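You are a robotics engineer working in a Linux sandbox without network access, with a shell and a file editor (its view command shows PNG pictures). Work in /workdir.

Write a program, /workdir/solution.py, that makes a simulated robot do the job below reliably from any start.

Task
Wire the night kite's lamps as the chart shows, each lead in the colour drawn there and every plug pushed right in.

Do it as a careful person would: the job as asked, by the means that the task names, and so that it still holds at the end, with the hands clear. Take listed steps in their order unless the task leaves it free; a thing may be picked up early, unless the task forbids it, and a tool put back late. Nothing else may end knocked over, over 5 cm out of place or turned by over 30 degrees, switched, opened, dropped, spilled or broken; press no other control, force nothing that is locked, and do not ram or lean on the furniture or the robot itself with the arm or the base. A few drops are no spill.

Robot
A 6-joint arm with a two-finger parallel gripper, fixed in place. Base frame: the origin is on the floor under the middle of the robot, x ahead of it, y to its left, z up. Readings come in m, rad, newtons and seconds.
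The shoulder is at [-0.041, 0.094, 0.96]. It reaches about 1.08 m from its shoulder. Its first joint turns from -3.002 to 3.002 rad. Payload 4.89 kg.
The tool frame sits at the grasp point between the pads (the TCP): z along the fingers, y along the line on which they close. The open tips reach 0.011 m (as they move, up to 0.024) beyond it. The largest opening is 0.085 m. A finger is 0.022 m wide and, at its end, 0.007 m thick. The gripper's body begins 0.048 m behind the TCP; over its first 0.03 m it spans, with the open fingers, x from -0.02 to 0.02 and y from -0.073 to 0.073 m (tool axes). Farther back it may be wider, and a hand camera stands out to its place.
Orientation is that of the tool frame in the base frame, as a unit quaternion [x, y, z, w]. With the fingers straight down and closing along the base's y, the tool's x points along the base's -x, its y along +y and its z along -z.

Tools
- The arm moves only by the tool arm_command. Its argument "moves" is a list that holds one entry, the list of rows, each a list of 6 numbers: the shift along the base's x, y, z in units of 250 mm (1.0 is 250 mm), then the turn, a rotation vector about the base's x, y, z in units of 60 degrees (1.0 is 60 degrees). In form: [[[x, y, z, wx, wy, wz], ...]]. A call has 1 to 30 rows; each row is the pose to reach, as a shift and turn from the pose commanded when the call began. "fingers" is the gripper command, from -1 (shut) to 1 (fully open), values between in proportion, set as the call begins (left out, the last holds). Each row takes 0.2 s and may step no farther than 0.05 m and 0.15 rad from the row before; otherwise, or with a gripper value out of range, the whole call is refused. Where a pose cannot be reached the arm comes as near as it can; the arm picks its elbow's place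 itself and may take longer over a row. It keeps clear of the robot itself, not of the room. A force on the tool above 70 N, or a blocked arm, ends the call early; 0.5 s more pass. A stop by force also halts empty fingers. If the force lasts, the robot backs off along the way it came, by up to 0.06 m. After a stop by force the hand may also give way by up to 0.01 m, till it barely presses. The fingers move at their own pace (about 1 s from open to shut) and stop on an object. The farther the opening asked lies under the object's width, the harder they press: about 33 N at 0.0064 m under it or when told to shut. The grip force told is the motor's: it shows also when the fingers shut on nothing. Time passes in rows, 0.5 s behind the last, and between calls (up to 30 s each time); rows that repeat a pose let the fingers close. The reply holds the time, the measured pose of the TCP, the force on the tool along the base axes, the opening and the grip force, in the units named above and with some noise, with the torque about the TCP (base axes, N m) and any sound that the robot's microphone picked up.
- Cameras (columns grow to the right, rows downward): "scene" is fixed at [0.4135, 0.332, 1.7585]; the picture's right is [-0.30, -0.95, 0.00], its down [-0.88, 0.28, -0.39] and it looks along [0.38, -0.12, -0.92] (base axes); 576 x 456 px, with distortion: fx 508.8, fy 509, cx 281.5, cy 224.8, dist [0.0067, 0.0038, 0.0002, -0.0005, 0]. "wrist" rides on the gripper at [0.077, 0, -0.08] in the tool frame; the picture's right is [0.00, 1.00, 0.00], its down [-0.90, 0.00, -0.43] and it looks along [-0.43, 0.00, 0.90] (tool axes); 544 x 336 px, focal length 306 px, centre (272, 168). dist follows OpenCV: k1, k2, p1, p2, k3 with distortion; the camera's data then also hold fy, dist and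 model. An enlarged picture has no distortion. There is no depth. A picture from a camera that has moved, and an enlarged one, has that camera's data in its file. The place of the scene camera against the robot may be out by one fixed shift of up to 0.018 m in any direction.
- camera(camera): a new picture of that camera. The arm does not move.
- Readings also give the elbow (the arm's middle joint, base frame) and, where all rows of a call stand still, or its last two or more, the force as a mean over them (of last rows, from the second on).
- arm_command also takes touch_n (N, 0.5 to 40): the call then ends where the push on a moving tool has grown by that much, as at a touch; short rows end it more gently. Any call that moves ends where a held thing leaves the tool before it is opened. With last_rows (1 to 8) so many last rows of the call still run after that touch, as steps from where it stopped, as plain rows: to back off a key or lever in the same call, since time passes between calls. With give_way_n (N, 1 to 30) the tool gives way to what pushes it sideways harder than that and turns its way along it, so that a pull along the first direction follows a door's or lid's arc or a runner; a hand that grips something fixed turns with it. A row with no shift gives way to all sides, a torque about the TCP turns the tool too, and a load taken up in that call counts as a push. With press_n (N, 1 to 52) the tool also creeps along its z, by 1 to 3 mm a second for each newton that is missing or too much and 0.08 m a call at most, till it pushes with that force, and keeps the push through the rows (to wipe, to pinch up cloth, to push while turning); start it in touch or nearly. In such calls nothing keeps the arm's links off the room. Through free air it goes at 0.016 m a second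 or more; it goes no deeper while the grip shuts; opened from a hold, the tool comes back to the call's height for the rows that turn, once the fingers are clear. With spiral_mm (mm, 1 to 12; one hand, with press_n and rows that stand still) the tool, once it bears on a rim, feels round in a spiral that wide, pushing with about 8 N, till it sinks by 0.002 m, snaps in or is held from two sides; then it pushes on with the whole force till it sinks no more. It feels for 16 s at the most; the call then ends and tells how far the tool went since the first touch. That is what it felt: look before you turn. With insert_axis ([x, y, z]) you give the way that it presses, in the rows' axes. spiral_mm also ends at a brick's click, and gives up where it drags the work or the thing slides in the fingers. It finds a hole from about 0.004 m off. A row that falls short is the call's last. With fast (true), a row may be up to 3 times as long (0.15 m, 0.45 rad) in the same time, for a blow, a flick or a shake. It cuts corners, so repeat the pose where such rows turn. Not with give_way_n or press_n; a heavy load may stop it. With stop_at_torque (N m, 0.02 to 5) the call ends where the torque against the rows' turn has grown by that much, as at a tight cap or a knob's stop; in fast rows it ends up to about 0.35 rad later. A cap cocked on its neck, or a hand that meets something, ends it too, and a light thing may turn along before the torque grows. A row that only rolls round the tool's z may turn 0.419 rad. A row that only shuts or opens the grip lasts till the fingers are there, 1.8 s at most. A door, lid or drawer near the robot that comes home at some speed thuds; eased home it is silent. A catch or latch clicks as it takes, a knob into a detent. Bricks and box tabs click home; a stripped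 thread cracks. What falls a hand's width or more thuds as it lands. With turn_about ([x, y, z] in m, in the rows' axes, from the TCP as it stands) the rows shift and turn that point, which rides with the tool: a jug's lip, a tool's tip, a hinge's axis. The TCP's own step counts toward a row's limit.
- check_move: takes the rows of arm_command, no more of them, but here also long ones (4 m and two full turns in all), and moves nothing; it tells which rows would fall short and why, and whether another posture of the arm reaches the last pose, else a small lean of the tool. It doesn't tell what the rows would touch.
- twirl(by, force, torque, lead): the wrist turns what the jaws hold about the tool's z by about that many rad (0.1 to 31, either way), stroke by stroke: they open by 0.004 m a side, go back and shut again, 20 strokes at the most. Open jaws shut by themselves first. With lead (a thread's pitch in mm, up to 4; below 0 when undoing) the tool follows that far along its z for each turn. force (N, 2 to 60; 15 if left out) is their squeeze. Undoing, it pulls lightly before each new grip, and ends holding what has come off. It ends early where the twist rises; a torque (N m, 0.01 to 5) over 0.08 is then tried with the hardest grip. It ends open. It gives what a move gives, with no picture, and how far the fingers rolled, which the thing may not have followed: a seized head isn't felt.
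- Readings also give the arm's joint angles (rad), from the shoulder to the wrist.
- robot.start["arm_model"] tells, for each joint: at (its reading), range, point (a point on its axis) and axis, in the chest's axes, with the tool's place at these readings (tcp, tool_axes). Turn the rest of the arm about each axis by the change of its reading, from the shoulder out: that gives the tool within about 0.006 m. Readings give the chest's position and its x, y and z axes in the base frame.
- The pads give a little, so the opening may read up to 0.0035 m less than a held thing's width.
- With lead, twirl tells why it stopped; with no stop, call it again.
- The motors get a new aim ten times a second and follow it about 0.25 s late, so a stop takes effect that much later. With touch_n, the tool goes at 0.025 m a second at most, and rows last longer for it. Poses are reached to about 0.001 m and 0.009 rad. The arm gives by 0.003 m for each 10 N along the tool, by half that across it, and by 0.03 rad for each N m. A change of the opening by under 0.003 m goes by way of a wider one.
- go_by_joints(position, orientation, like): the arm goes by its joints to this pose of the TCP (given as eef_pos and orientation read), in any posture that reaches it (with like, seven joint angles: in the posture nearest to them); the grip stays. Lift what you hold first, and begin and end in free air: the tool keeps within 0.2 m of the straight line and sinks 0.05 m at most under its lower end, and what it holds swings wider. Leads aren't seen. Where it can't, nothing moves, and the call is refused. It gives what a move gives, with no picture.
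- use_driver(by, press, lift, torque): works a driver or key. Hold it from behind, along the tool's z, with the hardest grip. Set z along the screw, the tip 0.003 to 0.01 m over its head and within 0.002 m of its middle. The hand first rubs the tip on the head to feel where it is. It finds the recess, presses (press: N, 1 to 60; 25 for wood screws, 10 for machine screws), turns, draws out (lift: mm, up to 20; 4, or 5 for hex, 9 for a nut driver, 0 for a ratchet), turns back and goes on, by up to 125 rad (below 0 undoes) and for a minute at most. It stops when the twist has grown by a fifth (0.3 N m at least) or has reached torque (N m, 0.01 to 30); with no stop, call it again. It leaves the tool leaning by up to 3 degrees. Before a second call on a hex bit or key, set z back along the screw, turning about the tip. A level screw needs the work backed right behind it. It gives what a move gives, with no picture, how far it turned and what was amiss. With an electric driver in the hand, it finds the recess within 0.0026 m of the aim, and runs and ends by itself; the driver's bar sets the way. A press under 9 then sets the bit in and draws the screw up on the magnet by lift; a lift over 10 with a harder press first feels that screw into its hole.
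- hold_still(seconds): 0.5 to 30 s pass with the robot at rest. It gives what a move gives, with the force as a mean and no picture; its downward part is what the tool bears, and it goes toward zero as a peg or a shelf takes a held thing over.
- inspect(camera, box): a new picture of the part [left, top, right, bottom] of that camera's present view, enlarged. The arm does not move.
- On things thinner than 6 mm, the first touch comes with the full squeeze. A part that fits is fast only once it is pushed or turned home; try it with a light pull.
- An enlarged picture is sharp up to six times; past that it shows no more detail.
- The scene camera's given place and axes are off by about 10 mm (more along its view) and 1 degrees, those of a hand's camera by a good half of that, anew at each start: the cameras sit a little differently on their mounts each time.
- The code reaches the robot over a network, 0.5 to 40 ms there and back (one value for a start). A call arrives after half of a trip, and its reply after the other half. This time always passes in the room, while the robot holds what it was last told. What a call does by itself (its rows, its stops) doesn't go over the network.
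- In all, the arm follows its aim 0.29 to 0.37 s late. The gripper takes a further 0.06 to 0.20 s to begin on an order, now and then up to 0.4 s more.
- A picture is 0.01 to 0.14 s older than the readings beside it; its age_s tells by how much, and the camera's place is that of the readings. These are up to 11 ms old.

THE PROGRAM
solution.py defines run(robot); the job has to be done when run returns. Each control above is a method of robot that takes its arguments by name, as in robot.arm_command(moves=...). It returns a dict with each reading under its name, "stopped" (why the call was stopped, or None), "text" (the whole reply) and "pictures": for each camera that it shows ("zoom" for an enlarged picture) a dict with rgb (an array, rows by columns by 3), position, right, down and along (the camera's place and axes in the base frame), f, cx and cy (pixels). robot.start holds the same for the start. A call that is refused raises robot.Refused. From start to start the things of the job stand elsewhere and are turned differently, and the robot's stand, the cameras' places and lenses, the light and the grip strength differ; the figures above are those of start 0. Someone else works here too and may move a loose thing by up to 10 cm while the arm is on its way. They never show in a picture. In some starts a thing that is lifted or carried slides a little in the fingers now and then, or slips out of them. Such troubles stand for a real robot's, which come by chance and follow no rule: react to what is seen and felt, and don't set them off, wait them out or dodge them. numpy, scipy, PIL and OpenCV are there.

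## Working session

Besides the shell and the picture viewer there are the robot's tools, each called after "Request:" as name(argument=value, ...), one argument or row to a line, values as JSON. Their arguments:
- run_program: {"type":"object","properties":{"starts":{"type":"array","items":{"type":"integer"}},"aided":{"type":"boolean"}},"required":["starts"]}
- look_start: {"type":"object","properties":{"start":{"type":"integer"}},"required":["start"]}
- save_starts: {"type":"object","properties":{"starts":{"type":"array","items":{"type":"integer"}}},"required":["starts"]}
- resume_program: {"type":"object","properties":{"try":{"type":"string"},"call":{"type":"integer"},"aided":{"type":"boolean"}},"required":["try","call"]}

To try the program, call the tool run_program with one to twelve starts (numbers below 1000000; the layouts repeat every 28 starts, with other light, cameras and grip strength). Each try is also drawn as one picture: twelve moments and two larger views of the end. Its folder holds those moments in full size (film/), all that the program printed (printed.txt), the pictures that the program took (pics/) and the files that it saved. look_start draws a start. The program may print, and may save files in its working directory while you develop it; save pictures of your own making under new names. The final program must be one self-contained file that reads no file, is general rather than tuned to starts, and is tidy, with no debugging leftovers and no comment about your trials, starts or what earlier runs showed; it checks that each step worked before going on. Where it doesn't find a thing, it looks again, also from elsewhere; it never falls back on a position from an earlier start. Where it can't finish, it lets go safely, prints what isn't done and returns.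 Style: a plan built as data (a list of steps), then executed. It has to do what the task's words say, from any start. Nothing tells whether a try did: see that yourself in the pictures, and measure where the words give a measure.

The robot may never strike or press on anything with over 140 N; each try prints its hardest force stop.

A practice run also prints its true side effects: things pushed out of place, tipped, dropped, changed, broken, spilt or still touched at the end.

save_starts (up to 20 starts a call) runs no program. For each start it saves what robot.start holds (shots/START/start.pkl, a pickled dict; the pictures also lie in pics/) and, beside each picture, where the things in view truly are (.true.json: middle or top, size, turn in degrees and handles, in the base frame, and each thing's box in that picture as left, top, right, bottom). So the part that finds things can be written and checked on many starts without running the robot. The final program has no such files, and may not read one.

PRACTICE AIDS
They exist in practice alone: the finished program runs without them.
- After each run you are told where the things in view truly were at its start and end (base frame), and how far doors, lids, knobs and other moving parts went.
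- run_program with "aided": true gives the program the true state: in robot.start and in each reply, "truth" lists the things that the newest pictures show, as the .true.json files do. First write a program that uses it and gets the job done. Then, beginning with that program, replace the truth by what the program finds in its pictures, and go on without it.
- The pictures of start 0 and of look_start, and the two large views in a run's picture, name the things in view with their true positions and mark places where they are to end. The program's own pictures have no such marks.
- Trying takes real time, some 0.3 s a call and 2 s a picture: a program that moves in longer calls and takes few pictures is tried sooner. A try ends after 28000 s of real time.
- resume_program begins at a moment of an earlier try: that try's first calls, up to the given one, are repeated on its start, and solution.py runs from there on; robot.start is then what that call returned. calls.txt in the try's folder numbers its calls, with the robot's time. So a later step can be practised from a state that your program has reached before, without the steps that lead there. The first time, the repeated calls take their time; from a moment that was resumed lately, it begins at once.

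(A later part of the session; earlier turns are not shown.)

Request:
run_program(
  starts=[1127,1155,1183,1211,1239,1267,1295,1323,1036,1037,1048,1053],
  aided=true,
)

```text
start 1127: the program ran to its end; ended at 1601 s after 562 calls; force stops 0; side effects: none; picture: runs/035_start1127/film.png
truly, at the start (base frame, m): red lead middle [0.739, -0.058, 0.742]; red plug middle [0.711, 0.009, 0.746], turned 146.0 degrees; red plug middle [0.752, 0.013, 0.746], turned 82.0 degrees; yellow lead middle [0.651, 0.614, 0.744]; yellow plug middle [0.596, 0.561, 0.746], turned -30.0 degrees; yellow plug middle [0.632, 0.541, 0.746], turned -31.0 degrees; white lead middle [0.684, -0.175, 0.742]; white plug middle [0.634, -0.114, 0.746], turned -172.0 degrees; white plug middle [0.673, -0.097, 0.746], turned 64.0 degrees; white lead middle [0.706, 0.51, 0.742]; white plug middle [0.706, 0.431, 0.746], turned 78.0 degrees; white plug middle [0.747, 0.442, 0.746], turned 174.0 degrees; green lead middle [0.824, -0.161, 0.742]; green plug middle [0.771, -0.121, 0.746], turned -165.0 degrees; green plug middle [0.805, -0.097, 0.746], turned 60.0 degrees; green lead middle [0.699, 0.637, 0.743]
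truly, at the end (base frame, m): red lead middle [0.703, 0.242, 0.803]; red plug middle [0.651, 0.23, 0.775], turned -12.0 degrees; red plug middle [0.731, 0.278, 0.775], turned 21.0 degrees; yellow lead middle [0.755, 0.233, 0.819]; yellow plug middle [0.731, 0.182, 0.775], turned -118.0 degrees; yellow plug middle [0.819, 0.242, 0.776], turned 76.0 degrees; white lead middle [0.687, 0.263, 0.791]; white plug middle [0.674, 0.304, 0.775], turned -61.0 degrees; white plug middle [0.731, 0.246, 0.775], turned 70.0 degrees; white lead middle [0.704, 0.209, 0.82]; white plug middle [0.731, 0.214, 0.775], turned -174.0 degrees; white plug middle [0.674, 0.156, 0.776], turned -75.0 degrees; green lead middle [0.686, 0.381, 0.817]; green plug middle [0.674, 0.356, 0.775], turned -12.0 degrees; green plug middle [0.645, 0.403, 0.775], turned -114.0 degrees; green lead middle [0.66, 0.094, 0.827]
Trouble with the white lead from B to right IN: the plug did not go into right IN
Trouble with the white lead from B to right IN: the white lead's second plug can't be grasped
Trouble with the white lead from B to right IN: the white plug is not where it was expected
Trouble with the white lead from B to right IN: the white lead's second plug can't be grasped
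Trouble with the white lead from B to right IN: the white lead's second plug can't be grasped
Trouble with the white lead from B to right IN: the white lead's second plug can't be grasped
All leads are wired as the chart shows.

start 1155: the program ran to its end; ended at 1439 s after 560 calls; force stops 0; side effects: none; picture: runs/035_start1155/film.png
truly, at the start (base frame, m): red lead middle [0.739, -0.058, 0.742]; red plug middle [0.711, 0.009, 0.746], turned 146.0 degrees; red plug middle [0.752, 0.013, 0.746], turned 82.0 degrees; yellow lead middle [0.651, 0.614, 0.744]; yellow plug middle [0.596, 0.561, 0.746], turned -30.0 degrees; yellow plug middle [0.632, 0.541, 0.746], turned -31.0 degrees; white lead middle [0.684, -0.175, 0.742]; white plug middle [0.634, -0.114, 0.746], turned -172.0 degrees; white plug middle [0.673, -0.097, 0.746], turned 64.0 degrees; white lead middle [0.706, 0.51, 0.742]; white plug middle [0.706, 0.431, 0.746], turned 78.0 degrees; white plug middle [0.747, 0.442, 0.746], turned 174.0 degrees; green lead middle [0.824, -0.161, 0.742]; green plug middle [0.771, -0.121, 0.746], turned -165.0 degrees; green plug middle [0.805, -0.097, 0.746], turned 60.0 degrees; green lead middle [0.699, 0.637, 0.743]
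truly, at the end (base frame, m): red lead middle [0.704, 0.242, 0.803]; red plug middle [0.651, 0.23, 0.775], turned -11.0 degrees; red plug middle [0.73, 0.278, 0.776], turned 24.0 degrees; yellow lead middle [0.752, 0.21, 0.806]; yellow plug middle [0.731, 0.181, 0.775], turned -174.0 degrees; yellow plug middle [0.819, 0.241, 0.775], turned 78.0 degrees; white lead middle [0.694, 0.269, 0.79]; white plug middle [0.674, 0.304, 0.775], turned -60.0 degrees; white plug middle [0.731, 0.246, 0.775], turned 66.0 degrees; white lead middle [0.7, 0.197, 0.816]; white plug middle [0.731, 0.214, 0.775], turned -110.0 degrees; white plug middle [0.674, 0.156, 0.775], turned 72.0 degrees; green lead middle [0.685, 0.376, 0.823]; green plug middle [0.674, 0.356, 0.775], turned -20.0 degrees; green plug middle [0.645, 0.402, 0.775], turned -93.0 degrees; green lead middle [0.64, 0.083, 0.814]
Trouble with the green lead from right OUT to right tip IN: the green plug is not where it was expected
Trouble with the green lead from right OUT to right tip IN: the green plug is not where it was expected
Trouble with the green lead from right OUT to right tip IN: the green lead's second plug can't be grasped
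Trouble with the green lead from right OUT to right tip IN: the green lead's second plug can't be grasped
All leads are wired as the chart shows.

start 1183: the program ran to its end; ended at 1282 s after 448 calls; force stops 0; side effects: none; picture: runs/035_start1183/film.png
truly, at the start (base frame, m): red lead middle [0.739, -0.058, 0.742]; red plug middle [0.711, 0.009, 0.746], turned 146.0 degrees; red plug middle [0.752, 0.013, 0.746], turned 82.0 degrees; yellow lead middle [0.651, 0.614, 0.744]; yellow plug middle [0.596, 0.561, 0.746], turned -30.0 degrees; yellow plug middle [0.632, 0.541, 0.746], turned -31.0 degrees; white lead middle [0.684, -0.175, 0.742]; white plug middle [0.634, -0.114, 0.746], turned -172.0 degrees; white plug middle [0.673, -0.097, 0.746], turned 64.0 degrees; white lead middle [0.706, 0.51, 0.742]; white plug middle [0.706, 0.431, 0.746], turned 78.0 degrees; white plug middle [0.747, 0.442, 0.746], turned 174.0 degrees; green lead middle [0.824, -0.161, 0.742]; green plug middle [0.771, -0.121, 0.746], turned -165.0 degrees; green plug middle [0.805, -0.097, 0.746], turned 60.0 degrees; green lead middle [0.699, 0.637, 0.743]
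truly, at the end (base frame, m): red lead middle [0.704, 0.242, 0.803]; red plug middle [0.651, 0.23, 0.775], turned -8.0 degrees; red plug middle [0.731, 0.278, 0.775], turned 19.0 degrees; yellow lead middle [0.755, 0.233, 0.818]; yellow plug middle [0.731, 0.181, 0.775], turned -106.0 degrees; yellow plug middle [0.819, 0.242, 0.776], turned 79.0 degrees; white lead middle [0.713, 0.286, 0.795]; white plug middle [0.674, 0.304, 0.775], turned -26.0 degrees; white lead middle [0.693, 0.205, 0.817]; white plug middle [0.731, 0.214, 0.775], turned -101.0 degrees; white plug middle [0.674, 0.156, 0.775], turned -37.0 degrees; green lead middle [0.686, 0.381, 0.814]; green plug middle [0.674, 0.356, 0.775], turned -10.0 degrees; green plug middle [0.645, 0.402, 0.775], turned -124.0 degrees; green lead middle [0.68, 0.083, 0.822]; green plug middle [0.645, 0.057, 0.775], turned 101.0 degrees
Trouble with the white lead from B to right IN: the plug did not go into right IN
All leads are wired as the chart shows.

start 1211: the program ran to its end; ended at 1367 s after 465 calls; force stops 0; side effects: none; picture: runs/035_start1211/film.png
truly, at the start (base frame, m): red lead middle [0.739, -0.058, 0.742]; red plug middle [0.711, 0.009, 0.746], turned 146.0 degrees; red plug middle [0.752, 0.013, 0.746], turned 82.0 degrees; yellow lead middle [0.651, 0.614, 0.744]; yellow plug middle [0.596, 0.561, 0.746], turned -30.0 degrees; yellow plug middle [0.632, 0.541, 0.746], turned -31.0 degrees; white lead middle [0.684, -0.175, 0.742]; white plug middle [0.634, -0.114, 0.746], turned -172.0 degrees; white plug middle [0.673, -0.097, 0.746], turned 64.0 degrees; white lead middle [0.706, 0.51, 0.742]; white plug middle [0.706, 0.431, 0.746], turned 78.0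 degrees; white plug middle [0.747, 0.442, 0.746], turned 174.0 degrees; green lead middle [0.824, -0.161, 0.742]; green plug middle [0.771, -0.121, 0.746], turned -165.0 degrees; green plug middle [0.805, -0.097, 0.746], turned 60.0 degrees; green lead middle [0.699, 0.637, 0.743]
truly, at the end (base frame, m): red lead middle [0.697, 0.271, 0.83]; red plug middle [0.731, 0.278, 0.775], turned 29.0 degrees; red plug middle [0.651, 0.23, 0.775], turned -35.0 degrees; yellow lead middle [0.75, 0.224, 0.818]; yellow plug middle [0.731, 0.182, 0.775], turned -119.0 degrees; yellow plug middle [0.819, 0.242, 0.776], turned 76.0 degrees; white lead middle [0.709, 0.293, 0.783]; white plug middle [0.674, 0.304, 0.775], turned -42.0 degrees; white lead middle [0.697, 0.203, 0.819]; white plug middle [0.731, 0.214, 0.775], turned -100.0 degrees; white plug middle [0.674, 0.155, 0.776], turned -79.0 degrees; green lead middle [0.686, 0.379, 0.817]; green plug middle [0.674, 0.356, 0.775], turned -12.0 degrees; green plug middle [0.645, 0.402, 0.775], turned -114.0 degrees; green lead middle [0.673, 0.083, 0.831]; green plug middle [0.645, 0.058, 0.775], turned 47.0 degrees
Trouble with the white lead from B to right IN: the plug did not go into right IN
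All leads are wired as the chart shows.

start 1239: the program ran to its end; ended at 1864 s after 680 calls; force stops 0; side effects: none; picture: runs/035_start1239/film.png
truly, at the start (base frame, m): red lead middle [0.739, -0.058, 0.742]; red plug middle [0.711, 0.009, 0.746], turned 146.0 degrees; red plug middle [0.752, 0.013, 0.746], turned 82.0 degrees; yellow lead middle [0.651, 0.614, 0.744]; yellow plug middle [0.596, 0.561, 0.746], turned -30.0 degrees; yellow plug middle [0.632, 0.541, 0.746], turned -31.0 degrees; white lead middle [0.684, -0.175, 0.742]; white plug middle [0.634, -0.114, 0.746], turned -172.0 degrees; white plug middle [0.673, -0.097, 0.746], turned 64.0 degrees; white lead middle [0.706, 0.51, 0.742]; white plug middle [0.706, 0.431, 0.746], turned 78.0 degrees; white plug middle [0.747, 0.442, 0.746], turned 174.0 degrees; green lead middle [0.824, -0.161, 0.742]; green plug middle [0.771, -0.121, 0.746], turned -165.0 degrees; green plug middle [0.805, -0.097, 0.746], turned 60.0 degrees; green lead middle [0.699, 0.637, 0.743]
truly, at the end (base frame, m): red lead middle [0.701, 0.238, 0.795]; red plug middle [0.651, 0.23, 0.775], turned -118.0 degrees; red plug middle [0.731, 0.278, 0.775], turned 28.0 degrees; yellow lead middle [0.755, 0.234, 0.819]; yellow plug middle [0.731, 0.182, 0.775], turned -107.0 degrees; yellow plug middle [0.819, 0.242, 0.776], turned 78.0 degrees; white lead middle [0.721, 0.302, 0.804]; white plug middle [0.674, 0.304, 0.775], turned 92.0 degrees; white plug middle [0.731, 0.246, 0.775], turned 72.0 degrees; white lead middle [0.696, 0.206, 0.818]; white plug middle [0.731, 0.214, 0.775], turned -110.0 degrees; white plug middle [0.674, 0.156, 0.775], turned -61.0 degrees; green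 lead middle [0.685, 0.391, 0.812]; green plug middle [0.674, 0.356, 0.775], turned -20.0 degrees; green plug middle [0.644, 0.402, 0.776], turned 42.0 degrees; green lead middle [0.683, 0.086, 0.816]
Trouble with the white lead from A to left IN: the plug did not go into left IN
Trouble with the white lead from A to left IN: the grasp missed: the fingers shut to 0.0 mm
Trouble with the white lead from A to left IN: the fingers met something on their way to a lead
Trouble with the white lead from A to left IN: the plug did not go into left IN
Trouble with the white lead from B to right IN: the plug did not go into right IN
Trouble with the green lead from left OUT to left tip IN: the plug did not go into left tip IN
All leads are wired as the chart shows.

start 1267: the program ran to its end; ended at 1512 s after 510 calls; force stops 0; side effects: none; picture: runs/035_start1267/film.png
truly, at the start (base frame, m): red lead middle [0.739, -0.058, 0.742]; red plug middle [0.711, 0.009, 0.746], turned 146.0 degrees; red plug middle [0.752, 0.013, 0.746], turned 82.0 degrees; yellow lead middle [0.651, 0.614, 0.744]; yellow plug middle [0.596, 0.561, 0.746], turned -30.0 degrees; yellow plug middle [0.632, 0.541, 0.746], turned -31.0 degrees; white lead middle [0.684, -0.175, 0.742]; white plug middle [0.634, -0.114, 0.746], turned -172.0 degrees; white plug middle [0.673, -0.097, 0.746], turned 64.0 degrees; white lead middle [0.706, 0.51, 0.742]; white plug middle [0.706, 0.431, 0.746], turned 78.0 degrees; white plug middle [0.747, 0.442, 0.746], turned 174.0 degrees; green lead middle [0.824, -0.161, 0.742]; green plug middle [0.771, -0.121, 0.746], turned -165.0 degrees; green plug middle [0.805, -0.097, 0.746], turned 60.0 degrees; green lead middle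 [0.699, 0.637, 0.743]
truly, at the end (base frame, m): red lead middle [0.698, 0.235, 0.804]; red plug middle [0.651, 0.23, 0.775], turned -133.0 degrees; yellow lead middle [0.75, 0.224, 0.807]; yellow plug middle [0.731, 0.182, 0.775], turned -108.0 degrees; yellow plug middle [0.819, 0.242, 0.776], turned 82.0 degrees; white lead middle [0.701, 0.27, 0.794]; white plug middle [0.674, 0.304, 0.775], turned -49.0 degrees; white plug middle [0.731, 0.246, 0.775], turned 68.0 degrees; white lead middle [0.706, 0.16, 0.78]; white plug middle [0.674, 0.156, 0.775], turned 97.0 degrees; white plug middle [0.731, 0.214, 0.775], turned 83.0 degrees; green lead middle [0.686, 0.378, 0.82]; green plug middle [0.674, 0.356, 0.775], turned -6.0 degrees; green plug middle [0.645, 0.401, 0.775], turned -101.0 degrees; green lead middle [0.678, 0.095, 0.812]; green plug middle [0.645, 0.058, 0.775], turned 148.0 degrees
Trouble with the white lead from B to right IN: the plug did not go into right IN
Trouble with the white lead from B to right IN: the white lead's second plug can't be grasped
Trouble with the green lead from right OUT to right tip IN: the plug did not go into right OUT
All leads are wired as the chart shows.

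start 1295: the program ran to its end; ended at 1710 s after 605 calls; force stops 0; side effects: none; picture: runs/035_start1295/film.png
truly, at the start (base frame, m): red lead middle [0.739, -0.058, 0.742]; red plug middle [0.711, 0.009, 0.746], turned 146.0 degrees; red plug middle [0.752, 0.013, 0.746], turned 82.0 degrees; yellow lead middle [0.651, 0.614, 0.744]; yellow plug middle [0.596, 0.561, 0.746], turned -30.0 degrees; yellow plug middle [0.632, 0.541, 0.746], turned -31.0 degrees; white lead middle [0.684, -0.175, 0.742]; white plug middle [0.634, -0.114, 0.746], turned -172.0 degrees; white plug middle [0.673, -0.097, 0.746], turned 64.0 degrees; white lead middle [0.706, 0.51, 0.742]; white plug middle [0.706, 0.431, 0.746], turned 78.0 degrees; white plug middle [0.747, 0.442, 0.746], turned 174.0 degrees; green lead middle [0.824, -0.161, 0.742]; green plug middle [0.771, -0.121, 0.746], turned -165.0 degrees; green plug middle [0.805, -0.097, 0.746], turned 60.0 degrees; green lead middle [0.699, 0.637, 0.743]
truly, at the end (base frame, m): red lead middle [0.699, 0.236, 0.803]; red plug middle [0.651, 0.23, 0.775], turned -114.0 degrees; red plug middle [0.731, 0.278, 0.775], turned 29.0 degrees; yellow lead middle [0.756, 0.234, 0.817]; yellow plug middle [0.731, 0.182, 0.775], turned -116.0 degrees; yellow plug middle [0.819, 0.241, 0.775], turned 79.0 degrees; white lead middle [0.695, 0.267, 0.794]; white plug middle [0.674, 0.304, 0.775], turned -59.0 degrees; white plug middle [0.731, 0.246, 0.775], turned 71.0 degrees; white lead middle [0.695, 0.198, 0.814]; white plug middle [0.731, 0.214, 0.775], turned -102.0 degrees; white plug middle [0.674, 0.156, 0.776], turned 56.0 degrees; green lead middle [0.686, 0.378, 0.821]; green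 plug middle [0.674, 0.356, 0.775], turned -10.0 degrees; green plug middle [0.645, 0.402, 0.775], turned -87.0 degrees; green lead middle [0.648, 0.082, 0.812]
Trouble with the green lead from right OUT to right tip IN: the plug did not go into right OUT
Trouble with the green lead from right OUT to right tip IN: the green lead's second plug can't be grasped
Trouble with the green lead from right OUT to right tip IN: the green lead's second plug can't be grasped
Trouble with the green lead from right OUT to right tip IN: the green lead's second plug can't be grasped
Trouble with the green lead from right OUT to right tip IN: the green lead's second plug can't be grasped
Trouble with the green lead from right OUT to right tip IN: the green plug is not as it was seen before
Trouble with the green lead from right OUT to right tip IN: the lead slipped in the fingers
Trouble with the green lead from right OUT to right tip IN: the green lead's second plug can't be grasped
All leads are wired as the chart shows.

start 1323: the program ran to its end; ended at 1163 s after 414 calls; force stops 0; side effects: none; picture: runs/035_start1323/film.png
truly, at the start (base frame, m): red lead middle [0.739, -0.058, 0.742]; red plug middle [0.711, 0.009, 0.746], turned 146.0 degrees; red plug middle [0.752, 0.013, 0.746], turned 82.0 degrees; yellow lead middle [0.651, 0.614, 0.744]; yellow plug middle [0.596, 0.561, 0.746], turned -30.0 degrees; yellow plug middle [0.632, 0.541, 0.746], turned -31.0 degrees; white lead middle [0.684, -0.175, 0.742]; white plug middle [0.634, -0.114, 0.746], turned -172.0 degrees; white plug middle [0.673, -0.097, 0.746], turned 64.0 degrees; white lead middle [0.706, 0.51, 0.742]; white plug middle [0.706, 0.431, 0.746], turned 78.0 degrees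; white plug middle [0.747, 0.442, 0.746], turned 174.0 degrees; green lead middle [0.824, -0.161, 0.742]; green plug middle [0.771, -0.121, 0.746], turned -165.0 degrees; green plug middle [0.805, -0.097, 0.746], turned 60.0 degrees; green lead middle [0.699, 0.637, 0.743]
truly, at the end (base frame, m): red lead middle [0.696, 0.272, 0.829]; red plug middle [0.731, 0.278, 0.775], turned 29.0 degrees; red plug middle [0.651, 0.23, 0.775], turned -40.0 degrees; yellow lead middle [0.756, 0.207, 0.794]; yellow plug middle [0.731, 0.182, 0.775], turned -174.0 degrees; yellow plug middle [0.819, 0.241, 0.775], turned 81.0 degrees; white lead middle [0.715, 0.295, 0.785]; white plug middle [0.674, 0.304, 0.775], turned -18.0 degrees; white plug middle [0.731, 0.246, 0.775], turned 71.0 degrees; white lead middle [0.69, 0.192, 0.797]; white plug middle [0.731, 0.214, 0.775], turned -100.0 degrees; white plug middle [0.674, 0.157, 0.776], turned 1.0 degrees; green lead middle [0.686, 0.379, 0.82]; green plug middle [0.674, 0.356, 0.775], turned -8.0 degrees; green plug middle [0.645, 0.402, 0.775], turned -95.0 degrees; green lead middle [0.641, 0.085, 0.817]
All leads are wired as the chart shows.

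start 1036: the program ran to its end; ended at 2033 s after 769 calls; force stops 0; side effects: none; picture: runs/035_start1036/film.png
truly, at the start (base frame, m): red lead middle [0.894, 0.061, 0.742]; red plug middle [0.875, 0.13, 0.746], turned 138.0 degrees; red plug middle [0.917, 0.129, 0.746], turned 75.0 degrees; yellow lead middle [0.754, 0.607, 0.742]; yellow plug middle [0.769, 0.544, 0.746], turned 19.0 degrees; yellow plug middle [0.81, 0.551, 0.746], turned -178.0 degrees; white lead middle [0.739, -0.027, 0.742]; white plug middle [0.686, 0.032, 0.746], turned -169.0 degrees; white plug middle [0.724, 0.05, 0.746], turned 67.0 degrees; white lead middle [0.858, 0.628, 0.742]; white plug middle [0.883, 0.553, 0.746], turned 73.0 degrees; white plug middle [0.918, 0.576, 0.746], turned -162.0 degrees; green lead middle [0.819, 0.006, 0.742]; green plug middle [0.81, 0.072, 0.746], turned 150.0 degrees; green plug middle [0.851, 0.064, 0.746], turned 14.0 degrees; green lead middle [0.745, 0.717, 0.742]
truly, at the end (base frame, m): red lead middle [0.757, 0.36, 0.827]; red plug middle [0.781, 0.378, 0.775], turned 9.0 degrees; red plug middle [0.702, 0.33, 0.775], turned -42.0 degrees; yellow lead middle [0.838, 0.341, 0.796]; yellow plug middle [0.869, 0.341, 0.775], turned -174.0 degrees; yellow plug middle [0.781, 0.283, 0.775], turned -148.0 degrees; white lead middle [0.761, 0.394, 0.784]; white plug middle [0.725, 0.404, 0.775], turned -27.0 degrees; white plug middle [0.781, 0.346, 0.775], turned 70.0 degrees; white lead middle [0.742, 0.306, 0.812]; white plug middle [0.724, 0.256, 0.775], turned -51.0 degrees; white plug middle [0.781, 0.314, 0.775], turned -114.0 degrees; green lead middle [0.74, 0.482, 0.822]; green plug middle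 [0.724, 0.456, 0.775], turned -10.0 degrees; green plug middle [0.696, 0.502, 0.776], turned -3.0 degrees; green lead middle [0.725, 0.187, 0.828]
Trouble with the red lead from POWER to BATTERY: the grasp missed: the fingers shut to 2.3 mm
Trouble with the yellow lead from C to nose IN: the plug did not go into nose IN
Trouble with the yellow lead from C to nose IN: the fingers met something on their way to a lead
Trouble with the yellow lead from C to nose IN: the yellow lead's second plug can't be grasped
Trouble with the yellow lead from C to nose IN: the yellow lead's second plug can't be grasped
Trouble with the yellow lead from C to nose IN: the yellow lead's second plug can't be grasped
Trouble with the yellow lead from C to nose IN: the yellow lead's second plug can't be grasped
Trouble with the yellow lead from C to nose IN: the grasp missed: the fingers shut to 0.0 mm
Trouble with the yellow lead from C to nose IN: the fingers met something on their way to a lead
Trouble with the yellow lead from C to nose IN: the grasp missed: the fingers shut to 2.0 mm
Trouble with the yellow lead from C to nose IN: the yellow lead's second plug can't be grasped
Trouble with the yellow lead from C to nose IN: the yellow lead's second plug can't be grasped
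Trouble with the green lead from right OUT to right tip IN: the grasp missed: the fingers shut to 0.1 mm
All leads are wired as the chart shows.

start 1037: the program ran to its end; ended at 1615 s after 593 calls; force stops 0; side effects: none; picture: runs/035_start1037/film.png
truly, at the start (base frame, m): red lead middle [0.612, 0.109, 0.742]; red plug middle [0.59, 0.177, 0.746], turned 141.0 degrees; red plug middle [0.632, 0.178, 0.746], turned 77.0 degrees; yellow lead middle [0.473, 0.793, 0.742]; yellow plug middle [0.485, 0.717, 0.746], turned 40.0 degrees; yellow plug middle [0.523, 0.735, 0.746], turned -174.0 degrees; white lead middle [0.493, -0.056, 0.742]; white plug middle [0.481, 0.022, 0.746], turned 157.0 degrees; white plug middle [0.523, 0.017, 0.746], turned 33.0 degrees; white lead middle [0.719, 0.746, 0.742]; white plug middle [0.732, 0.668, 0.746], turned 65.0 degrees; white plug middle [0.77, 0.686, 0.746], turned -170.0 degrees; green lead middle [0.567, -0.023, 0.742]; green plug middle [0.561, 0.044, 0.746], turned 147.0 degrees; green plug middle [0.601, 0.034, 0.746], turned 11.0 degrees; green lead middle [0.594, 0.738, 0.742]
truly, at the end (base frame, m): red lead middle [0.553, 0.39, 0.805]; red plug middle [0.501, 0.38, 0.775], turned -12.0 degrees; red plug middle [0.581, 0.428, 0.775], turned 40.0 degrees; yellow lead middle [0.622, 0.348, 0.799]; yellow plug middle [0.581, 0.332, 0.775], turned 17.0 degrees; yellow plug middle [0.669, 0.391, 0.775], turned -77.0 degrees; white lead middle [0.556, 0.436, 0.793]; white plug middle [0.524, 0.454, 0.775], turned -23.0 degrees; white plug middle [0.581, 0.396, 0.775], turned 71.0 degrees; white lead middle [0.543, 0.355, 0.816]; white plug middle [0.524, 0.306, 0.775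], turned -40.0 degrees; white plug middle [0.581, 0.364, 0.775], turned -109.0 degrees; green lead middle [0.535, 0.528, 0.823]; green plug middle [0.524, 0.506, 0.775], turned -11.0 degrees; green plug middle [0.495, 0.552, 0.775], turned -89.0 degrees; green lead middle [0.524, 0.239, 0.833]
Trouble with the yellow lead from C to nose IN: the plug did not go into nose IN
Trouble with the yellow lead from C to nose IN: the grasp missed: the fingers shut to 0.0 mm
Trouble with the yellow lead from C to nose IN: the grasp missed: the fingers shut to 0.1 mm
Trouble with the yellow lead from C to nose IN: the yellow plug is not as it was seen before
Trouble with the yellow lead from C to nose IN: the grasp missed: the fingers shut to 1.7 mm
All leads are wired as the chart shows.

start 1048: the program ran to its end; ended at 1637 s after 603 calls; force stops 0; side effects: none; picture: runs/035_start1048/film.png
truly, at the start (base frame, m): red lead middle [0.718, -0.108, 0.742]; red plug middle [0.668, -0.056, 0.746], turned 167.0 degrees; red plug middle [0.706, -0.037, 0.746], turned 117.0 degrees; yellow lead middle [0.497, 0.623, 0.742]; yellow plug middle [0.478, 0.549, 0.746], turned 17.0 degrees; yellow plug middle [0.52, 0.55, 0.746], turned 163.0 degrees; white lead middle [0.451, -0.135, 0.742]; white plug middle [0.465, -0.057, 0.746], turned 139.0 degrees; white plug middle [0.503, -0.075, 0.746], turned 14.0 degrees; white lead middle [0.706, 0.573, 0.742]; white plug middle [0.697, 0.495, 0.746], turned 49.0 degrees; white plug middle [0.739, 0.501, 0.746], turned 174.0 degrees; green lead middle [0.541, -0.027, 0.742]; green plug middle [0.51, 0.033, 0.746], turned 169.0 degrees; green plug middle [0.552, 0.039, 0.746], turned 34.0 degrees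; green lead middle [0.634, 0.536, 0.742]
truly, at the end (base frame, m): red lead middle [0.557, 0.3, 0.809]; red plug middle [0.501, 0.28, 0.775], turned -49.0 degrees; red plug middle [0.581, 0.328, 0.777], turned 52.0 degrees; yellow lead middle [0.638, 0.243, 0.793]; yellow plug middle [0.669, 0.291, 0.775], turned 94.0 degrees; yellow plug middle [0.581, 0.232, 0.775], turned -39.0 degrees; white lead middle [0.569, 0.356, 0.768]; white plug middle [0.571, 0.441, 0.746], turned -130.0 degrees; white plug middle [0.592, 0.302, 0.784], turned 78.0 degrees; white lead middle [0.536, 0.255, 0.811]; white plug middle [0.524, 0.205, 0.777], turned -19.0 degrees; white plug middle [0.581, 0.264, 0.775], turned -13.0 degrees; green lead middle [0.499, 0.427, 0.833]; green plug middle [0.495, 0.453, 0.775], turned 132.0 degrees; green plug middle [0.524, 0.406, 0.775], turned 49.0 degrees; green lead middle [0.536, 0.131, 0.818]
Trouble with the red lead from POWER to BATTERY: the plug did not go into BATTERY
Trouble with the red lead from POWER to BATTERY: the plug did not go into BATTERY
Trouble with the red lead from POWER to BATTERY: the grasp missed: the fingers shut to 0.0 mm
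Trouble with the white lead from A to left IN: the plug did not go into left IN
Trouble with the white lead from A to left IN: the white plug is not as it was seen before
Trouble with the white lead from A to left IN: the white plug is not as it was seen before
Trouble with the white lead from A to left IN: the white lead's second plug can't be grasped
Trouble with the white lead from A to left IN: the white lead's second plug can't be grasped
Trouble with the white lead from A to left IN: the arm stopped: stopped in row 8: the force on the tool changed by as much as was asked; the commanded pose now lies on the row's line, as far along as the tool got
Trouble with the green lead from right OUT to right tip IN: the plug did not go into right tip IN
Trouble with the white lead from A to left IN: no cable lies so that it can be grasped
Trouble with the white lead from A to left IN: no cable lies so that it can be grasped
Trouble with the white lead from A to left IN: the white cable is not where it was expected
gave up

start 1053: the program ran to its end; ended at 1889 s after 682 calls; force stops 0; side effects: none; picture: runs/035_start1053/film.png
truly, at the start (base frame, m): red lead middle [0.801, -0.107, 0.742]; red plug middle [0.772, -0.041, 0.746], turned 146.0 degrees; red plug middle [0.814, -0.036, 0.746], turned 97.0 degrees; yellow lead middle [0.542, 0.604, 0.742]; yellow plug middle [0.543, 0.528, 0.746], turned 32.0 degrees; yellow plug middle [0.583, 0.54, 0.746], turned 178.0 degrees; white lead middle [0.644, -0.012, 0.742]; white plug middle [0.67, 0.051, 0.746], turned 150.0 degrees; white plug middle [0.71, 0.037, 0.746], turned -10.0 degrees; white lead middle [0.802, 0.642, 0.742]; white plug middle [0.806, 0.563, 0.746], turned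 58.0 degrees; white plug middle [0.846, 0.577, 0.746], turned -177.0 degrees; green lead middle [0.636, -0.083, 0.742]; green plug middle [0.643, -0.016, 0.747], turned -165.0 degrees; green plug middle [0.681, -0.033, 0.746], turned 16.0 degrees; green lead middle [0.74, 0.579, 0.742]
truly, at the end (base frame, m): red lead middle [0.631, 0.304, 0.798]; red plug middle [0.681, 0.328, 0.775], turned -34.0 degrees; red plug middle [0.601, 0.28, 0.775], turned 45.0 degrees; yellow lead middle [0.738, 0.243, 0.793]; yellow plug middle [0.769, 0.291, 0.775], turned 89.0 degrees; yellow plug middle [0.681, 0.232, 0.775], turned -41.0 degrees; white lead middle [0.683, 0.347, 0.799]; white plug middle [0.681, 0.297, 0.776], turned 69.0 degrees; white plug middle [0.624, 0.354, 0.775], turned -99.0 degrees; white lead middle [0.656, 0.244, 0.793]; white plug middle [0.624, 0.206, 0.775], turned 159.0 degrees; white plug middle [0.681, 0.264, 0.775], turned -69.0 degrees; green lead middle [0.637, 0.428, 0.816]; green plug middle [0.624, 0.406, 0.775], turned -21.0 degrees; green plug middle [0.595, 0.452, 0.775], turned -110.0 degrees; green lead middle [0.636, 0.134, 0.808]
Trouble with the white lead from A to left IN: the plug did not go into A
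Trouble with the check after a plug was heard to pop: the grasp missed: the fingers shut to 0.0 mm
Trouble with the red lead from POWER to BATTERY: the red lead's second plug can't be grasped
Trouble with the red lead from POWER to BATTERY: the red lead's second plug can't be grasped
Trouble with the white lead from B to right IN: the grasp missed: the fingers shut to 0.2 mm
Trouble with the green lead from left OUT to left tip IN: the plug did not go into left OUT
Trouble with the green lead from left OUT to left tip IN: the plug did not go into left tip IN
Trouble with the green lead from right OUT to right tip IN: no cable lies so that it can be grasped
Trouble with the green lead from right OUT to right tip IN: the green lead's second plug can't be grasped
Trouble with the green lead from right OUT to right tip IN: the green lead's second plug can't be grasped
All leads are wired as the chart shows.
```

```bash
cd /workdir; ls; ls parts dev; wc -l parts/*
```

```text
__pycache__
dev
log.txt
parts
parts_old
pics
runs
shots
solution.py
start0
v
dev:
after.py
ba0.py
ba0b.py
base0.py
build.sh
cal0.pkl
cal0b.pkl
calchk.py
carry.py
collect.py
crop.py
d1.py
d10.py
d11.py
d2.py
d3.py
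d4.py
d5.py
d6.py
d7.py
d8.py
d9.py
debug.py
e1.py
e2.py
e3.py
e4.py
e5.py
exp_a.py
exp_b.py
exp_c.py
exp_pinch.py
exp_restore.py
exp_slip.py
exp_swing.py
grips.py
hubs.py
inhand.py
k0.py
kites.pkl
kitexy.json
land.py
lib.py
mont.py
rep.sh
rises.py
seats.py
seats2.py
second.py
small.py
snaps.py
strips.py
sub.py
t1.py
t2.py
tiles.py
unused.py
verify.py

parts:
10_geometry.py
15_hand.py
20_kite.py
30_plugs.py
35_chart.py
40_world.py
45_planning.py
50_arm.py
55_eyes.py
60_worker.py
70_plan.py
  183 parts/10_geometry.py
   50 parts/15_hand.py
   99 parts/20_kite.py
  177 parts/30_plugs.py
   70 parts/35_chart.py
  192 parts/40_world.py
  385 parts/45_planning.py
   60 parts/50_arm.py
  136 parts/55_eyes.py
  509 parts/60_worker.py
   68 parts/70_plan.py
 1929 total
```

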